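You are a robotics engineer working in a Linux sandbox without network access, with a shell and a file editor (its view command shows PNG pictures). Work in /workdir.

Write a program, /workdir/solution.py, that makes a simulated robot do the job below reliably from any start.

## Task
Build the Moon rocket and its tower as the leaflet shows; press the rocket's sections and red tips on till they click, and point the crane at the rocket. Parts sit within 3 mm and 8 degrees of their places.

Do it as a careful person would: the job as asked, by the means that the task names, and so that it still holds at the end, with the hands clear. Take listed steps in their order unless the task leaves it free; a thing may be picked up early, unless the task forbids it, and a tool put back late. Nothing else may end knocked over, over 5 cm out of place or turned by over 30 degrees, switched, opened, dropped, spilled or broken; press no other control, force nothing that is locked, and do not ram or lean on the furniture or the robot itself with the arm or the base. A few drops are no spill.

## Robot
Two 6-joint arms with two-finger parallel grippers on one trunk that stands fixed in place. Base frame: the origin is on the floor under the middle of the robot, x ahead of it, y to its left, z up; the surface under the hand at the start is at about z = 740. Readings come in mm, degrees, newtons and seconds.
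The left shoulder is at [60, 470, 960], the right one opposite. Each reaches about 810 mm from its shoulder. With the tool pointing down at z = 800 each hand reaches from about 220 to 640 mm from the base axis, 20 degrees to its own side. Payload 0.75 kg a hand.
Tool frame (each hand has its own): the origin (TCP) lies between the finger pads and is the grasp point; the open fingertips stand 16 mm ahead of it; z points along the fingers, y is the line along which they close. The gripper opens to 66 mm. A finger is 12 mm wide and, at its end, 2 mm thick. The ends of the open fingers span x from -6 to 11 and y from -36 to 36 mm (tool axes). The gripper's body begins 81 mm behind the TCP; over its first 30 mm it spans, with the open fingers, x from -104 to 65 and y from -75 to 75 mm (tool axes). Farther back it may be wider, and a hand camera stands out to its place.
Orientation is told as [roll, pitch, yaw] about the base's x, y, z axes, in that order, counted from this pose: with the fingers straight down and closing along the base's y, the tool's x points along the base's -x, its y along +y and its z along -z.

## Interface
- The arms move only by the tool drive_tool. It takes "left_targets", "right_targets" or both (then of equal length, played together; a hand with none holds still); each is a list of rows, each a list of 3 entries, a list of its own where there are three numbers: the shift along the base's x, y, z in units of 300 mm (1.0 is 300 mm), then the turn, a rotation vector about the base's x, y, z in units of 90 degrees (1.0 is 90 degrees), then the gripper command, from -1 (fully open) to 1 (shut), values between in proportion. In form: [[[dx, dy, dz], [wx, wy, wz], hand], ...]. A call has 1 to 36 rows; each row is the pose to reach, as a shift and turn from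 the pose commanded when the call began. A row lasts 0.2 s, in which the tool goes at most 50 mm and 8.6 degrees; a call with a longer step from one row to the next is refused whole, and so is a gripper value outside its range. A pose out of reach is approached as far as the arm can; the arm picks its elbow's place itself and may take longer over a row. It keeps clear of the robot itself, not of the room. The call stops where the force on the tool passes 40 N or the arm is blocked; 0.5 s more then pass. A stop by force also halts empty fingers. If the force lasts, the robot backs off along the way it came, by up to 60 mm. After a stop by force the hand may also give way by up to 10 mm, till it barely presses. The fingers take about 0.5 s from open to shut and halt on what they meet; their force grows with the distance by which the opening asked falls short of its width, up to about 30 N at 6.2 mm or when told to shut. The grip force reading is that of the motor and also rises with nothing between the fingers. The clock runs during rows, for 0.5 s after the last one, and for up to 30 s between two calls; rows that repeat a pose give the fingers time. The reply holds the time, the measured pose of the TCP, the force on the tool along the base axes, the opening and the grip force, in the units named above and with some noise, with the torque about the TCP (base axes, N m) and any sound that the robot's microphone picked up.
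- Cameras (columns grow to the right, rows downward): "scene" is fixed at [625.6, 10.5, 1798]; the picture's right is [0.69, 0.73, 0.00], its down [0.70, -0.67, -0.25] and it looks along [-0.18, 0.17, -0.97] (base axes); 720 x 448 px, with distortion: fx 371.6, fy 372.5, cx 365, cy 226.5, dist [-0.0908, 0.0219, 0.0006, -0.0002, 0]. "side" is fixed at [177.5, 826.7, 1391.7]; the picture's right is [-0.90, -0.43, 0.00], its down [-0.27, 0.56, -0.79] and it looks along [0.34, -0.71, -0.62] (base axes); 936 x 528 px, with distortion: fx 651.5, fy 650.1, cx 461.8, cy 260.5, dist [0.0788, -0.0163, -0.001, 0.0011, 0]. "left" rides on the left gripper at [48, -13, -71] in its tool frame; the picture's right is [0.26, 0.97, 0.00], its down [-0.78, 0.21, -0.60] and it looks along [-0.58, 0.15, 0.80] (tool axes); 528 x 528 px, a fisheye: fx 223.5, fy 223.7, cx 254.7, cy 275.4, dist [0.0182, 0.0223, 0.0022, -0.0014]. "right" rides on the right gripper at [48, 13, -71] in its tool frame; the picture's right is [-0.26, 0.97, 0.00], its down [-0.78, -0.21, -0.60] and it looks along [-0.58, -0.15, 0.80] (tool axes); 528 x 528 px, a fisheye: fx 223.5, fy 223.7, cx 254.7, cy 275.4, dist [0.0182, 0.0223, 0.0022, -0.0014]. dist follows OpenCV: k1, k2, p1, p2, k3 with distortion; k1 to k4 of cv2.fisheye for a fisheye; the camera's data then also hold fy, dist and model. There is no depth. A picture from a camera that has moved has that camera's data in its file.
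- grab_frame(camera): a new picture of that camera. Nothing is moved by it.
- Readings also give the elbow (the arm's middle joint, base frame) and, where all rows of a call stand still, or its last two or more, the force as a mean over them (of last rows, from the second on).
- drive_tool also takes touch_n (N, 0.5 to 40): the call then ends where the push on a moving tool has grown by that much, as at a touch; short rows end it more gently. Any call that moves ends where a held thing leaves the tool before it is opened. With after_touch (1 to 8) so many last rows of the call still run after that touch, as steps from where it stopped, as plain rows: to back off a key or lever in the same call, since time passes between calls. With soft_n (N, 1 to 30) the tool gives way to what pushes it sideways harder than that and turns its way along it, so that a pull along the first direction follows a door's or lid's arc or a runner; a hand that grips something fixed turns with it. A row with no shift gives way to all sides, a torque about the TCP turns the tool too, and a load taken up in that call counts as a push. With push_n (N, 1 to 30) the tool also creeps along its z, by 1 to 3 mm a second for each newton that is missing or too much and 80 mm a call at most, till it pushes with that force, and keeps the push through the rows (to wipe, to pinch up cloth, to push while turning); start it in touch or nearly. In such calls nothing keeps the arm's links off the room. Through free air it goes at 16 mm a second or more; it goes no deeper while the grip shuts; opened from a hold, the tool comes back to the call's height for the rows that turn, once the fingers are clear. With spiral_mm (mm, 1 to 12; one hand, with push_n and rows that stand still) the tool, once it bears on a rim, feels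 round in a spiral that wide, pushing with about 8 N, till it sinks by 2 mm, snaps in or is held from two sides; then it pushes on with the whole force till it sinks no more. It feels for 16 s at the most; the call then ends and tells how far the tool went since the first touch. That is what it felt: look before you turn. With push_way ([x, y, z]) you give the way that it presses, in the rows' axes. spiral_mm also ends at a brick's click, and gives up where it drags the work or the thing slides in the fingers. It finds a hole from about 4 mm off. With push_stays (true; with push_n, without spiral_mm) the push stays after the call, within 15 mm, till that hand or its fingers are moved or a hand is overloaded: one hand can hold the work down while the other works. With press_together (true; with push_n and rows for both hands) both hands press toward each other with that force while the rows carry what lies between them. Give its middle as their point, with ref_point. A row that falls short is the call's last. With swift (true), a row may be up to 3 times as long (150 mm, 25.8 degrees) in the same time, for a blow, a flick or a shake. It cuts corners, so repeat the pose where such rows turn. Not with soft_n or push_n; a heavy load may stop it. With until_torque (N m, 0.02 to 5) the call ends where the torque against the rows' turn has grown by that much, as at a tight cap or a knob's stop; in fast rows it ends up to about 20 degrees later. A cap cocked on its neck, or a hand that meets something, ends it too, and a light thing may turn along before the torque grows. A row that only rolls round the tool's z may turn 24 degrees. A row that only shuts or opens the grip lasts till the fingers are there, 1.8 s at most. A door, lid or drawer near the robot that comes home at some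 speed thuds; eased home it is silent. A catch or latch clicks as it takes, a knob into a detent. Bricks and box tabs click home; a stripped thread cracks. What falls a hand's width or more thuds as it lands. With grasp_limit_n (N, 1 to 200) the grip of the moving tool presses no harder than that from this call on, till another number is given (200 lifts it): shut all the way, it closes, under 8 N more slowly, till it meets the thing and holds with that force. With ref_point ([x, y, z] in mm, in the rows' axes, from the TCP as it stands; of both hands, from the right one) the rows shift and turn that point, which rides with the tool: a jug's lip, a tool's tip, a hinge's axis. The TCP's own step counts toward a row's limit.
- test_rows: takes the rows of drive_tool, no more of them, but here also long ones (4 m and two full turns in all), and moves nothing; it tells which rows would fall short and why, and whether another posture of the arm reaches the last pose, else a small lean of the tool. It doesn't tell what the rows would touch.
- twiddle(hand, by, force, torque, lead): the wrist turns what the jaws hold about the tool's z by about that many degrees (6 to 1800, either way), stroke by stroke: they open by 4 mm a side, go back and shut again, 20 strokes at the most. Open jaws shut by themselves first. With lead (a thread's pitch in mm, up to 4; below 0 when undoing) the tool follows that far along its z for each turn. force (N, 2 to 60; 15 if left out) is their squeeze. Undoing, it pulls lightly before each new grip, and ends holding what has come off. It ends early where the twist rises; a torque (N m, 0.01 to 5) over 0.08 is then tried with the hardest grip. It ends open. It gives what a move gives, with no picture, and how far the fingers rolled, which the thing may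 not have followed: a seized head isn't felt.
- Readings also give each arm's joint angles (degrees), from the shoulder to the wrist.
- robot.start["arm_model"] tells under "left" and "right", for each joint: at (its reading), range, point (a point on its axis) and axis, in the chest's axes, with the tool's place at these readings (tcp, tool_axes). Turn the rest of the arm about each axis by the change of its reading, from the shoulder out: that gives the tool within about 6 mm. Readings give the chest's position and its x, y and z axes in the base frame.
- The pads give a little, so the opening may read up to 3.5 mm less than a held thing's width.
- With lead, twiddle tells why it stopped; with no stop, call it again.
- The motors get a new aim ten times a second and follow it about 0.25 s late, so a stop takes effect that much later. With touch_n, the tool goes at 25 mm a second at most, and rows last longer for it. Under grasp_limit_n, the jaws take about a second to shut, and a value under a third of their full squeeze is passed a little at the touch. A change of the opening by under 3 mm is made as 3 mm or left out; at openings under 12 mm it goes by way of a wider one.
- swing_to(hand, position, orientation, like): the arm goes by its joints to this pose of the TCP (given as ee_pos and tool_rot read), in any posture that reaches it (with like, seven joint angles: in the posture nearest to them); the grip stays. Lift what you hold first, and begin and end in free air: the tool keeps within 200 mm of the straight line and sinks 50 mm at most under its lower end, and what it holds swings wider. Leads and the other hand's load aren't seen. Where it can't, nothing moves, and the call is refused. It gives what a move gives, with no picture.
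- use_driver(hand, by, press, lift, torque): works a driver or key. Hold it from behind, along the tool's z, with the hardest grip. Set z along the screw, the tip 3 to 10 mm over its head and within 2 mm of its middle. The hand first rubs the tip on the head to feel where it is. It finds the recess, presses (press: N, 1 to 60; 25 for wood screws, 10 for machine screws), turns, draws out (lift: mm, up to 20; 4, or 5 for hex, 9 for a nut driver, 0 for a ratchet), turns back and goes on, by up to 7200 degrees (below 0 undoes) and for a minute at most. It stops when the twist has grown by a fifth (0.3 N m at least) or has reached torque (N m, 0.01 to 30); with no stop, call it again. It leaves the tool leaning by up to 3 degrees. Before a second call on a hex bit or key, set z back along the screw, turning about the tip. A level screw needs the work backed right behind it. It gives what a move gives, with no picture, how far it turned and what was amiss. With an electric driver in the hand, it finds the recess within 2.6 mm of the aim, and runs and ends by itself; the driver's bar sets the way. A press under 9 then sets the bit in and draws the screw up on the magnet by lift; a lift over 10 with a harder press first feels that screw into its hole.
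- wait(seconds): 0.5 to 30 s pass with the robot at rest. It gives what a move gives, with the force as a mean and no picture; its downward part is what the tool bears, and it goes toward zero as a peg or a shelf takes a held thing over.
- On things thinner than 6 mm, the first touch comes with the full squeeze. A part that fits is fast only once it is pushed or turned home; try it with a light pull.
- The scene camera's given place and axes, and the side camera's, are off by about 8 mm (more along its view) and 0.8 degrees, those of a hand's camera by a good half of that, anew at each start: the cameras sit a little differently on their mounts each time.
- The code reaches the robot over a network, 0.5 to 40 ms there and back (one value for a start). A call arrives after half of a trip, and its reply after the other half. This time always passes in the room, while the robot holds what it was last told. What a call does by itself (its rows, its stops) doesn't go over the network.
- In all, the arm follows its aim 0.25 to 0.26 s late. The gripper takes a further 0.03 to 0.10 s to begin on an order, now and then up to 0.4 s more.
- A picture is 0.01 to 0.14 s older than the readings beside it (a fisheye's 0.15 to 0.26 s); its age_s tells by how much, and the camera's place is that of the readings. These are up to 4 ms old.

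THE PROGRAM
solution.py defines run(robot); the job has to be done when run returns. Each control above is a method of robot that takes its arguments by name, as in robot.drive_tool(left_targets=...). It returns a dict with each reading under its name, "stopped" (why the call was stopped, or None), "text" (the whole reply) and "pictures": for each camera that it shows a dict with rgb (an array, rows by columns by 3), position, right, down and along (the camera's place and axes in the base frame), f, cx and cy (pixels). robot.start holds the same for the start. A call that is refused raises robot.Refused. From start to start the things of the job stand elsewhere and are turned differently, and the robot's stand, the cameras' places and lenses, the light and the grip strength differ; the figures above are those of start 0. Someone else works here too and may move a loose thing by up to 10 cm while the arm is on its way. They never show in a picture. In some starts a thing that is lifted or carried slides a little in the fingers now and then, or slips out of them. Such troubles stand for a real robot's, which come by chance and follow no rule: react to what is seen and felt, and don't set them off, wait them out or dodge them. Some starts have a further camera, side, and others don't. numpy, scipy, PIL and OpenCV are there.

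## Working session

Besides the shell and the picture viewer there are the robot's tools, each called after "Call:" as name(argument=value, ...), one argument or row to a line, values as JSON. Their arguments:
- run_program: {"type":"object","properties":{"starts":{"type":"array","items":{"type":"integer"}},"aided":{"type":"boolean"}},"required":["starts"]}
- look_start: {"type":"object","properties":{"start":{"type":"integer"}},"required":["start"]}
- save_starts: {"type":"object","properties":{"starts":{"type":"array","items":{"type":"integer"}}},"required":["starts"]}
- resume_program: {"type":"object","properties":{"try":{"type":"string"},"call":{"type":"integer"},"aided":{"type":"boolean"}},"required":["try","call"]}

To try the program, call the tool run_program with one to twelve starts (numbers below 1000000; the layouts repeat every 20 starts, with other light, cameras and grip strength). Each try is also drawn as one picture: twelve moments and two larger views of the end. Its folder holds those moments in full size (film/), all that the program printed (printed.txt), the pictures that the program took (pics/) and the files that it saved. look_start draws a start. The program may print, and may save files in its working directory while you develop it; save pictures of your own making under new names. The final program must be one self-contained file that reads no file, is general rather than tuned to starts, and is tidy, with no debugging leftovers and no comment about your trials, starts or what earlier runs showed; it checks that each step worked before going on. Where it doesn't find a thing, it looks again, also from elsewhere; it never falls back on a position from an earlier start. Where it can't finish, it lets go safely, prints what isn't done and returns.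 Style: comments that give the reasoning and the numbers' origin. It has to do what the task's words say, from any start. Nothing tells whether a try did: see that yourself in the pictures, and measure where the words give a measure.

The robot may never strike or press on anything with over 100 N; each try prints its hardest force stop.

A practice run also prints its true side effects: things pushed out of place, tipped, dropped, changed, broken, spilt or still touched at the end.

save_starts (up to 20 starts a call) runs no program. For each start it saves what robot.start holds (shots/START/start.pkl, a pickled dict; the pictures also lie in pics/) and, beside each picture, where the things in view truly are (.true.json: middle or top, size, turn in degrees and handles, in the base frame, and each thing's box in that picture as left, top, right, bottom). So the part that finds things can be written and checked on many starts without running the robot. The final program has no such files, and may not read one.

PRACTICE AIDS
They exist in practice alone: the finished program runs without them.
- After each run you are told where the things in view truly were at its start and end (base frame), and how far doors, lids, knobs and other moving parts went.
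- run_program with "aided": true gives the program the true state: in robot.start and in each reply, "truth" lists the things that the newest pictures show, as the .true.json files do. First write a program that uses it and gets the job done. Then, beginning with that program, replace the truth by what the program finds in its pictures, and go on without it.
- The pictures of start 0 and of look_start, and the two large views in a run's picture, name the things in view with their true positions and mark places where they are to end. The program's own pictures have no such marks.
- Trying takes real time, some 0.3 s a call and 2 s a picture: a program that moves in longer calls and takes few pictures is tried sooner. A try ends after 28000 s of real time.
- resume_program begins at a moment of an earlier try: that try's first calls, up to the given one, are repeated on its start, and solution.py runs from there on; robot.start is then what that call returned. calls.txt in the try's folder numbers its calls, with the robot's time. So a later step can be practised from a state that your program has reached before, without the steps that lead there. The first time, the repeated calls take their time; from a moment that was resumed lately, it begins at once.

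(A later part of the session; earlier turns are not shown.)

```bash
cd /workdir; awk '/^ 526 .*TAKE/{p=1} p{print; if(++n>85) exit}' runs/033_start64/log.txt | cut -c1-200
```

```text
 526   969 TAKE tip [533. 210. 744.] lean 0 left tilt 34 grip [ 0.  0. 13.] to red tip
 529   978   move [-0.7  0.6 -1.5]  F [-2.9  1.2  0.7]
 529   978  travel left [533. 212. 826.] [-0.7  0.6 -1.5] q [-18.  45.  74. -33.  62. 107.] bias [ 0.   0.  -0.2 -0.1  0.2  0.1]
 530   978   look g 0.87/173 b 1.00/11 p 0.65/154 arm [ 0.9  1.6 -0.1] | tip 0.92/100 [ 0.8 -2.2  0.   0.   0.  -0. ]  
 531   980   move [-0.3  0.3  0. ]  F [-6.   1.8  0.8]
 532   980   look g 0.62/170 b 0.91/11 p 0.62/137 arm [-0.1  0.1  0.2] | tip 0.94/118 [0.2 0.2 0.  0.  0.  0. ]  
 533   983   move [-0.  -0.3  0.5]  F [-5.4  2.4  2.2]
 534   983     missed green tray 0.06/86
 534   983   look p 0.57/110 arm [ 0.2 -0.3  0.2] | tip 0.96/106 [-0.2 -0.7  0.   0.   0.   0. ]  
 534   983   look p 0.57/110 arm [ 0.2 -0.3  0.2] | tip 0.96/106 [-0.2 -0.7  0.   0.   0.   0. ]  
 535   985   grip 0 -> 25.0 17.3 [ 0.8 -1.4 -0.2]
 536   987   move [ 0.8 -0.2  1.2]  F [ 6.  -2.7 -1.8]
 537   987     missed green tray 0.10/158
 537   987   look p 0.70/31 arm [-0.   0.1 -0.5] | tip 0.87/95 [-1.9 -0.1  1.1  0.5 -0.5 -0.3]  
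 537   987   look p 0.70/31 arm [-0.   0.1 -0.5] | tip 0.87/95 [-1.9 -0.1  1.1  0.5 -0.5 -0.3]  
 537   987  MOUNT
 538   995  travel left [541.   1. 914.] [-1.4 -1.2  2.6] q [-48.  48.  49.  11.  47. -11.] bias [ 0.   0.1 -0.  -0.1 -0.   0.2]
 539   995   look g 0.94/31 b 0.91/141 p 0.98/185 arm [ 0.1 -0.6  1. ] | tip 0.73/108 [ 0.1  0.4 -0.2 -0.7 -2.8  0.4] | booster 0.75/114 [ 0.4  0.3 -0.2  0.   0.   0. ] part [-0.9 -1.2 36.8 -1.6 -2.9 
 540   997   move [-1.2  0.5 -2.5] part [-1.2  0.6  9.3  0.3  0.1 -0.2] F [-5.1  7.3  0.4]
 541   997   look g 1.00/35 b 0.84/135 p 0.98/210 arm [-0.   0.2 -0.2] | tip 0.84/101 [ 0.4  0.2 -0.4 -0.6 -0.9  0.4] | booster 0.44/22 [ 0.1 -0.2 -0.   0.   0.   0. ] part [-2.2  1.2  9.1  0.3 -0.9 -
 542   999   move [-0.5  0.1 -1.4] part [-0.5  0.1  9.9  0.1  0.  -0.2] F [-8.4  7.4 -0.4]
 543  1001   move [-0.4  0.4 -0.8] part [-0.5  0.5  1.   0.1  0.2  0.1] F [-4.1  4.4  0.7]
 544  1002   grip 42.0 -> 42.1 0.1 [ 0.1  0.  -0.1]
 544  1002  PRESS_HOME
 545  1004   move [-0.  -0.3 -1.2]  F [-0.2  0.  -2. ]
 546  1004   look g 0.94/36 b 0.87/151 p 0.99/204 arm [ 0.1  0.2 -0.3] | tip 0.99/93 [-1.   0.1 -0.8  0.   0.  -0. ]  
 547  1005   move [-0.5  0.1 -1. ]  F [-6.4  6.9 -1.4]
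 548         !! ['stopped in row 3 (left hand): the held thing left the tool; the commanded pose is now the measured one']
 548  1008   grip 14 -> 13.7 0.1 [ 1.9 -1.3  3.4]
 549  1009     bear 4 trim [0. 0.] off [-2.   1.7 -5.   0.7  0.7  0.1] F [-5.1  5.8  0.2] w 13.7
 550  1010     bear 4 trim [ 1.6 -1.4] off [-1.4  1.2 -9.8  0.8  0.8  0. ] F [-7.   6.5  1. ] w 13.7
 551  1011     bear 4 trim [ 2.7 -2.3] off [  0.1   0.  -11.9   0.7   0.7   0.1] F [-2.2  2.4  1.8] w 13.7
 552  1013     bear 8 trim [ 2.6 -2.3] off [ -1.7   0.8 -23.5   1.2   1.3  -0.1] F [ 1.3 -1.4  3.6] w 13.7
 553  1014     bear 0 trim [0. 0.] off [ -0.4  -0.1 -30.4   0.4   0.4  -0. ] F [ 4.4 -6.   0.6] w 13.7
 554  1015   grip 42.0 -> 41.7 0.0 [-0.7  0.1 -1.4]
 555  1018   move [-1.9 -0.  -3.7]  F [-0.6  1.1 -2. ]
 556  1018   look g 0.97/36 b 0.89/151 p 0.98/212 arm [ 0.2  0.1 -0.3] | tip 0.99/95 [-0.1 -0.5 -0.2  0.   0.  -0. ]  
 557  1019   move [ 1.5 -0.4 -0.7]  F [ 6.1 -6.3  0.6]
 558  1020   move [-1.   0.6 -2.7]  F [ 5.6 -4.8 -0.2]
 559  1021   move [-0.6  0.4 -0.1]  F [ 5.9 -6.7 -1.1]
 560  1023   grip 14 -> 13.7 0.0 [0.8 0.7 2.3]
 561  1024     bear 4 trim [0. 0.] off [-0.8  1.8 -4.8  0.3  0.5 -0.1] F [ 1.7 -1.3  1. ] w 14.0
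 562  1025     bear 4 trim [ 0.7 -1.4] off [-0.6  1.6 -5.5  0.3  0.4 -0. ] F [-3.   2.1  2.7] w 14.0
 563  1026     bear 4 trim [ 1.1 -2.7] off [ -1.1   2.4 -11.7   0.7   0.8  -0.1] F [-7.8  6.8 -0.7] w 14.0
 564  1028     bear 8 trim [ 2.  -3.5] off [ -2.8   2.5 -26.9   1.5   2.   -0. ] F [-6.2  7.2  0.3] w 14.0
 565  1029     bear 0 trim [0. 0.] off [ -0.6  -0.4 -30.6   0.2   0.2  -0.1] F [ 6.2 -7.2  1.7] w 14.0
 566  1030   grip 42.0 -> 42.1 0.1 [-0.5 -0.1  0. ]
 567  1033   move [ 0.1 -0.5  1.6]  F [-2.   1.  -2.2]
 568  1033   look g 0.97/35 b 0.86/155 p 0.97/201 arm [ 0.  -0.2  0.2] | tip 1.00/93 [-0.4  0.3 -0.2  0.   0.  -0. ]  
 569  1035   grip 14 -> 14.4 0.1 [ 1.8 -0.8  7.1]
 570  1036     bear 4 trim [0. 0.] off [-3.5  2.3 -6.1  0.6  1.2  0. ] F [-5.9  7.1 -0.4] w 14.4
 571  1038     bear 4 trim [ 2.8 -1.9] off [ -0.6  -0.4 -11.6   0.6   1.1   0.2] F [-7.5  8.3  0.1] w 13.7
 572  1039     bear 4 trim [ 3.3 -1.6] off [  1.3  -2.4 -11.8   0.    0.5   0.1] F [ 3.2 -3.2  3.2] w 13.7
 573  1040     bear 8 trim [2.3 0.3] off [ -2.2   1.1 -22.8   1.1   1.6   0.1] F [-0.1  0.3  1.4] w 13.7
 574  1042     bear 0 trim [0. 0.] off [  0.1  -0.  -27.3   0.3   0.4   0.2] F [ 2.6 -3.1  1.7] w 13.7
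 575  1043   grip 42.0 -> 41.7 0.1 [ 0.7  0.5 -1.1]
 576  1045   move [-0.5 -0.6 -1.1]  F [ 2.1 -1.9 -2.1]
 577  1045   look g 0.97/37 b 0.86/155 p 0.98/198 arm [ 0.   0.4 -0.1] | tip 1.00/96 [ 0.1 -0.3  0.   0.   0.  -0. ]  
 578  1047   grip 14 -> 13.7 0.1 [ 1.1 -1.3  5.3]
 579  1049     bear 4 trim [0. 0.] off [-2.7  0.5 -4.5  0.4  0.7  0.1] F [-3.9  5.4  1.2] w 14.0
 580  1050     bear 4 trim [ 2.2 -0.4] off [-2.2  0.1 -4.6  0.2  0.6  0. ] F [-5.8  5.8  2.4] w 14.0
 581  1051     bear 4 trim [ 3.5 -0.4] off [-1.4 -0.1 -4.5  0.2  0.5  0.1] F [-6.1  7.3  4. ] w 14.0
 582  1053     bear 8 trim [ 3.5 -0.3] off [-0.7 -0.1 -5.8  0.4  0.7 -0.3] F [-6.9  6.1  6.7] w 14.8
 583         !! ['stopped in row 4 (left hand): the held thing left the tool; the commanded pose is now the measured one']
 583  1054     bear 12 trim [ 3.5 -0.3] off [ -3.7   4.4 -26.6   2.    2.4   0.2] F [-1.4  1.6  0.7] w 13.7
 584  1055     bear 4 trim [ 1.2 -1.2] off [ -0.5  -0.1 -32.1   0.6   0.6  -0.1] F [ 3.5 -5.2  5.6] w 14.0
 585  1057     bear 0 trim [0. 0.] off [  0.1  -0.5 -31.9   0.3   0.1  -0.2] F [ 0.7 -1.9  3.4] w 14.0
 586  1058   grip 42.0 -> 41.7 0.0 [-0.8  0.1 -3.3]
 587  1060   move [-1.3  1.4 -5.7]  F [-0.4 -0.1 -2.9]
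 588  1060   look g 0.97/38 b 0.88/145 p 0.98/205 arm [ 0.1 -0.2  0.1] | tip 0.99/95 [-0.1  0.   0.   0.   0.   0. ]  
 589  1062   move [ 0.9  1.1 -1.9]  F [-7.4  8.2 -0.2]
 590  1062   move [ 0.1 -0.4 -0.8]  F [ 8.2 -9.8 -0.8]
 591  1064   grip 14 -> 12.5 0.0 [-0.2 -1.1  2.2]
 592  1066     bear 4 trim [0. 0.] off [-1.4  0.7 -5.   0.5  0.3  0. ] F [ 3.6 -3.   1.8] w 12.5
 593  1067     bear 4 trim [ 1.2 -0.6] off [-1.1  0.5 -5.2  0.3  0.1  0.1] F [-3.9  4.   1.8] w 12.5
 594  1068     bear 4 trim [ 2. -1.] off [-1.1  0.4 -5.2  0.3  0.1  0.1] F [-4.   4.5  3.9] w 12.5
 595  1070     bear 8 trim [ 2.9 -1.3] off [ -2.8   0.8 -17.    1.3   1.5  -0. ] F [-1.7  2.   1.9] w 12.5
 596  1071     bear 0 trim [0. 0.] off [ -0.8  -0.  -26.5   0.7   0.5  -0.1] F [ 6.3 -6.   0.1] w 12.5
 597  1072   grip 42.0 -> 42.5 0.1 [-0.3 -0.9 -0.3]
 598  1075   move [-0.9 -0.1 -0.7]  F [-0.3  1.4 -2.8]
 598  1075  CONFIRM
 599  1075   look g 1.00/37 b 0.89/153 p 0.97/205 arm [ 0.1  0.3 -0.1] | tip 1.00/101 [-0.3  0.  -0.2 -0.7  1.  -0. ]  
 603  1086   move [ 0.9 -0.1  0.4]  F [ 0.3 -0.4  2. ]
 603  1086  travel left [ 280.  520. 1040.] [ 0.9 -0.1  0.4] q [ 12. -26. 119.   4.  84.  14.] bias [ 0.  -0.1  0.1  0.  -0.   0. ]
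 603  1086 TAKE ring [ 477. -205.  744.] lean 0 right tilt 49 grip [ 0.  0. 14.] to black ring
 605  1095  travel right [ 476. -202.  816.] [-1.7  0.8 -1.1] q [ 48.  55.  62. -43.  90. 125.] bias [-0.1 -0.2  0.1  0.  -0.1  0.1]
```

```bash
cd /workdir; awk '/^ 254 .*TAKE/{p=1} /^ 491 .*TAKE/{exit} p{print}' runs/033_start64/log.txt | grep -v -E "bear" | cut -c1-215 | head -90
```

```text
 254   545 TAKE booster [627. 209. 744.] lean 0 left tilt 34 grip [ 0.  0. 91.] to booster
 255   550  travel left [626. 210. 898.] [2.1 2.5 2.1] q [-21.  38.  70. -18.  39.  41.] bias [-0.1  0.1 -0.2  0.1  0.1 -0.2]
 256   550   look g 0.76/90 b 0.97/29 p 0.76/235 arm [ 0.   0.6 -0.2] | booster 0.92/190 [-0.8  0.5  0.   0.   0.  -0. ]  
 257   552   move [ 0.1 -1.8  1.9]  F [ 1.6 -0.9  2.5]
 258   552   look g 0.81/100 p 0.75/243 arm [-0.1  0.   0.7] | booster 0.77/209 [ 0.1  0.1  0.   0.   0.  -0. ]  
 259   553   move [-0.7 -1.8 -0.6]  F [-2.6  1.1  0.8]
 260   555   move [-0.8 -0.9 -0.7]  F [0.  0.3 1.6]
 261   555   look g 0.67/117 p 0.70/218 arm [ 0.1  0.2 -0.3] | booster 0.84/243 [0.  0.1 0.  0.  0.  0. ]  
 262   556   move [-1.  -0.2 -1.3]  F [-3.3  1.   1. ]
 263   558   grip 0 -> 24.6 23.6 [2.3 0.2 0.8]
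 264   560   move [-1.4  0.9 -2.9]  F [ 0.5  0.1 -3.2]
 265   560   look g 0.96/111 p 0.74/249 arm [-0.1  0.1 -0.4] | booster 0.83/243 [-0.8 -0.7  0.3  0.4  0.2 -0.3]  
 265   560  MOUNT
 266   566  travel left [546.  -5. 895.] [-3.1 -4.   1.3] q [-45.  51.  47.  -2.  45.  13.] bias [ 0.2  0.1 -0.1 -0.2 -0.1  0.2]
 267   566   look b 0.90/124 p 0.96/117 arm [ 0.4 -0.7  1. ] | booster 0.73/158 [ 1.  -0.2 -0.   0.2  1.1 -0.2] part [ 0.2 -9.6 38.4  0.6  1.  -0.2] 
 268   567   move [ 1.3  0.9 -2.8] part [ 5.7 -4.3 13.   0.2 -0.1  0.1] F [ 4.9 -6.6  1.7]
 269   567   look b 0.89/92 p 0.93/74 arm [-0.2 -0.3 -0.6] | booster 0.64/89 [ 0.6  0.  -0.2  0.   0.5 -0. ] part [ 4.6 -3.7 12.1  0.5  0.3  0.1] 
 270   569   move [-0.9 -0.   1. ] part [-1.1  0.  16.3  0.   0.1  0.1] F [ 6.9 -7.1 -1.3]
 271   570   move [1.1 0.7 1.4] part [ 1.1  0.6 16.8 -0.1 -0.  -0.1] F [-5.3  5.   0.9]
 272   570   move [0.6 0.  1.1] part [ 0.8  0.3 16.5  0.1 -0.1  0.2] F [ 2.2 -1.8  0.8]
 273   573   move [ 1.3 -0.7  4.9] part [ 1.8 -1.5 10.9 -0.5 -0.3 -0.1] F [ 0.9 -0.1  3.1]
 278   583   stir 1.2 part [-0.4 -0.4 10.9 -0.3  0.1  0. ] F [ 3.3 -2.3  5.6]
 284   591   move [-0.5 -0.1 -1.6] part [-0.6 -0.  16.3  0.   0.  -0.3] F [ 0.8 -0.5 -3.2]
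 285   591   look b 0.93/95 p 0.99/130 arm [ 0.2  0.1 -0.2] | booster 0.65/93 [ 0.3  0.1 -0.2 -0.   0.3  0. ] part [-1.2  0.7 15.6  0.2  0.3 -0.2] 
 286   594   move [ 1.4 -0.5  4.8] part [ 1.8 -1.  10.8 -0.3 -0.2 -0. ] F [ 1.6 -1.2  4. ]
 294   608   stir 1.2 part [ 0.3  1.  11.1  0.1 -0.2 -0.1] F [-2.3  3.6  5.3]
 301   620   stir 2.2 part [ 0.8  0.7 10.5  0.  -0.1  0.2] F [-1.6  3.5  6.1]
 307   629   move [-0.5 -0.  -1.9] part [-0.8  0.2 16.   0.1  0.2  0.1] F [ 0.4 -0.6 -3.3]
 308   629   look b 0.89/95 p 0.97/131 arm [ 0.1 -0.1  0.1] | booster 0.65/91 [ 0.2 -0.1  0.   0.1  0.3 -0. ] part [-1.4  0.6 15.8  0.3  0.4  0.1] 
 309   631   move [ 0.8 -1.2  5.6] part [ 1.3 -2.  11.5 -0.5 -0.3 -0.2] F [ 0.6 -0.9  4.7]
 317   645   stir 1.5 part [ 0.5 -0.7 11.6 -0.2 -0.2 -0.3] F [-2.4  3.3  6.2]
 323   656   stir 2.5 part [-0.6  0.3 11.2 -0.1  0.1  0.2] F [0.1 0.8 5.7]
 329   668   stir 3.2 part [-0.6  0.3 10.9 -0.1  0.1  0.1] F [-1.6  2.8  5.3]
 336   677   move [-1.2  0.  -1.8] part [-1.7  0.2 16.   0.1  0.3 -0.2] F [-0.3 -0.7 -3.1]
 337   677   look b 0.93/98 p 0.99/133 arm [ 0.1 -0.2 -0.2] | booster 0.75/88 [-2.1  0.4  0.9 -0.2 -1.6  0.1] part [-0.5 -1.2 16.1 -1.1 -0.8 -0.2] 
 338   679   move [-0.2  0.2 -0.6] part [-0.1 -0.3 14.9 -0.3 -0.   0.2] F [-4.7  4.8 -0.3]
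 339   681   move [ 1.  -1.   4.5] part [ 1.5 -1.8 10.4 -0.4 -0.3 -0.1] F [-1.2  1.3  2.9]
 345   692   stir 0.8 part [ 0.4  0.6 10.1  0.3 -0.1 -0.1] F [-1.8  0.1  5. ]
 350   702   stir 1.8 part [-0.1  0.7 10.1  0.2  0.1 -0.1] F [-3.2  3.   5. ]
 354   711   stir 2.8 part [-0.8  0.5 10.2  0.2  0.3 -0.2] F [0.2 1.  5.7]
 358   717   move [ 0.7 -0.4  2.2] part [ 0.8 -0.7 20.1 -0.2 -0.1 -0. ] F [ 5.1 -4.6 -1.6]
 359   717   look b 0.93/98 p 0.99/129 arm [0.  0.1 0.2] | booster 0.74/113 [-0.8  0.2  0.5 -0.2 -1.   0.1] part [ 0.9 -0.7 20.  -0.9 -0.8  0. ] 
 360   718   move [0.4 0.1 0.3] part [-0.3  0.1 15.7 -0.   0.4  0.2] F [-6.5  5.2  1.1]
 361   720   move [ 1.1 -0.8  2.7] part [ 1.7 -0.9  8.6 -0.1 -0.4 -0.1] F [ 2.3 -2.6  4.1]
 362   722   move [ 1.8 -1.7  7.7] part [ 2.9 -2.8  7.8 -0.7 -0.6 -0.2] F [-0.2  0.6  4.2]
 371   734   move [-0.9 -1.   0.9] part [-0.9 -1.3 18.8 -0.1 -0.  -0.5] F [ 2.6 -3.7 -1.6]
 371       MISHAP the booster didn't find its seat
 371   734  PUT_AWAY
 371   734  SET_DOWN
 372   742  travel left [598.  92. 862.] [1.8 5.8 0.7] q [-34.  47.  62.  -5.  35.  18.] bias [-0.1  0.2 -0.2 -0.3 -0.   0.4]
 373   742   look g 0.45/66 b 0.97/29 p 0.93/200 arm [ 0.3 -0.  -0.1] | booster 0.85/242 [-2.8 -0.3  1.5  0.1 -2.4 -0.1]  
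 374   743   move [-3.5 -2.   0.2]  F [-4.   3.8  1.2]
 375   744   move [-1.5 -0.9 -0.8]  F [-7.9  4.5  0.5]
 376   746   move [ 0.5 -1.3  0.8]  F [-1.4  1.2  2.4]
 377   747   grip 42.0 -> 42.5 0.0 [-0.2 -0.  -0.3]
 378   750   move [ 0.6 -1.  -0.7]  F [ 0.9 -1.5 -3.1]
 379   750   look g 0.40/60 b 1.00/19 p 0.94/227 arm [ 1.3 -0.9 -0.1] | booster 0.72/217 [-0.3  0.2  0.   0.   0.  -0. ]  
 379   750 TAKE booster [601.  89. 740.] lean 0 left tilt 34 grip [ 0.  0. 91.] to booster
 380   753  travel left [599.  90. 894.] [ 0.9 -1.7  1.2] q [-35.  45.  58.  -4.  41.  17.] bias [ 0.1  0.   0.1 -0.2 -0.3  0.1]
 381   753   look g 0.42/52 b 0.95/66 p 0.90/237 arm [ 0.2 -0.1 -0.2] | booster 0.79/192 [-0.1 -0.2  0.   0.   0.  -0. ]  
 382   755   move [0.2 0.2 1.5]  F [ 1.1 -0.5  0.7]
 383   755   look g 0.40/58 b 1.00/22 p 0.88/250 arm [-0.1 -0.2  0.7] | booster 0.71/215 [-0.   0.1  0.   0.   0.  -0. ]  
 384   757   move [-1.6  0.2 -0.3]  F [-0.7  0.3  0.8]
 385   757   look g 0.57/67 p 0.63/239 arm [-0.3  0.4  0.3] | booster 0.82/247 [0.1 0.1 0.  0.  0.  0. ]  
 386   758   move [-0.5 -0.5 -0.5]  F [-6.1  5.2  0.7]
 387   760   grip 0 -> 24.6 23.9 [ 1.7 -0.5  0.9]
 388   762   move [-1.2  1.3 -2.8]  F [ 0.5  0.2 -2.6]
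 389   762   look g 0.39/61 b 0.96/26 p 0.93/210 arm [ 0.1 -0.3 -0.7] | booster 0.85/243 [-2.   0.4  1.2 -0.1  0.   0.1]  
 389   762  MOUNT
 390   767  travel left [547.  -5. 896.] [-1.6 -1.2  2. ] q [-45.  50.  49.  -2.  44.  13.] bias [ 0.2  0.2 -0.3 -0.3  0.1  0.3]
 391   767   look b 0.96/124 p 0.97/115 arm [ 0.5 -0.5  1.3] | booster 0.74/152 [ 0.9 -0.5 -0.2  0.3  0.9 -0.2] part [ 2.4 -6.5 39.8  0.5  0.4 -0. ] 
 392   769   move [ 1.2 -0.5  1.8] part [ 5.7 -5.9 17.7  0.1 -0.2 -0.2] F [ 0.3 -1.3  2. ]
 393   769   look b 0.93/102 p 0.97/89 arm [-0.4  0.1 -0.7] | booster 0.64/114 [ 0.7  0.5 -0.7 -0.2  0.4  0.2] part [ 4.5 -4.5 17.   0.5 -0.1 -0.1] 
 394   770   move [ 0.1  0.2 -1.6] part [-0.3  0.4 13.8  0.2  0.2 -0.2] F [ 7.6 -7.7 -1.5]
 395   772   move [0.9 0.4 4.4] part [ 0.8  0.5 10.3  0.1  0.   0.1] F [-3.7  5.5  5.3]
 403   786   stir 1.2 part [-0.6  0.9 10.3 -0.1  0.1  0.1] F [ 2.2 -0.6  4.9]
 411   797   move [-0.2  1.4 -2.3] part [-0.5  1.9 15.6  0.3  0.2  0.1] F [ 2.6 -1.1 -2.2]
 412   797   look b 0.91/93 p 0.99/131 arm [ 0.3 -0.2 -0.4] | booster 0.66/90 [-1.6 -0.   1.  -0.  -0.7  0. ] part [ 0.2  0.5 15.1 -0.3 -0.1  0.2] 
 413   798   move [0.7 0.9 0.1] part [ 0.9  0.9 15.5 -0.  -0.1  0.2] F [-2.6  3.6  0.2]
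 414   799   move [0.7 0.9 0.1] part [ 0.9  0.9 15.5 -0.  -0.1  0.2] F [-4.9  4.9 -0.8]
 415   800   move [-0.9 -0.3  0.7] part [-1.4 -1.  16.1 -0.4  0.3 -0.3] F [-6.   6.1 -0.1]
 416   802   move [ 1.  -0.9  3.9] part [ 1.4 -1.3  9.8 -0.2 -0.2 -0. ] F [-0.3  0.8  3.3]
 424   816   stir 1.2 part [ 0.7  0.6 10.1  0.1 -0.1  0.3] F [-2.3  2.1  7.4]
 429   826   stir 2.2 part [ 0.4  0.3 10.   0.1  0.1 -0. ] F [-3.6  3.5  6.2]
 435   834   move [-1.   0.2 -2.7] part [-1.6  0.5 15.2  0.2  0.4  0.1] F [ 0.1  0.1 -2.8]
 436   834   look b 0.95/93 p 1.00/141 arm [ 0.3 -0.1 -0.1] | booster 0.66/86 [-1.   0.2  0.9 -0.  -1.1  0. ] part [-1.   0.1 14.6 -0.7 -0.3  0.2] 
 437   835   move [-0.9  0.5 -0.7] part [-1.4  0.6 14.7  0.   0.3 -0.2] F [-6.2  7.6  0. ]
 438   836   move [-0.3 -0.7  0.6] part [-0.3 -0.6 16.   0.1  0.   0.2] F [-3.6  4.5 -1.3]
 439   838   move [ 1.3 -0.4  3.1] part [ 2.  -0.7  9.  -0.2 -0.4 -0.1] F [ 1.5 -2.5  3.4]
 445   850   stir 1.5 part [0.8 0.7 8.3 0.2 0.1 0.1] F [-3.5  3.9  5.5]
```

```bash
cd /workdir && wc -l src/*
```

```text
   126 src/a_geom.py
   183 src/b_solids.py
   107 src/c_models.py
   240 src/d_vision.py
   195 src/e_arm.py
   142 src/f_rig.py
   297 src/g_plan.py
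   171 src/h_find.py
    52 src/i_steps.py
   270 src/j_survey.py
   408 src/k_build.py
  2191 total
```

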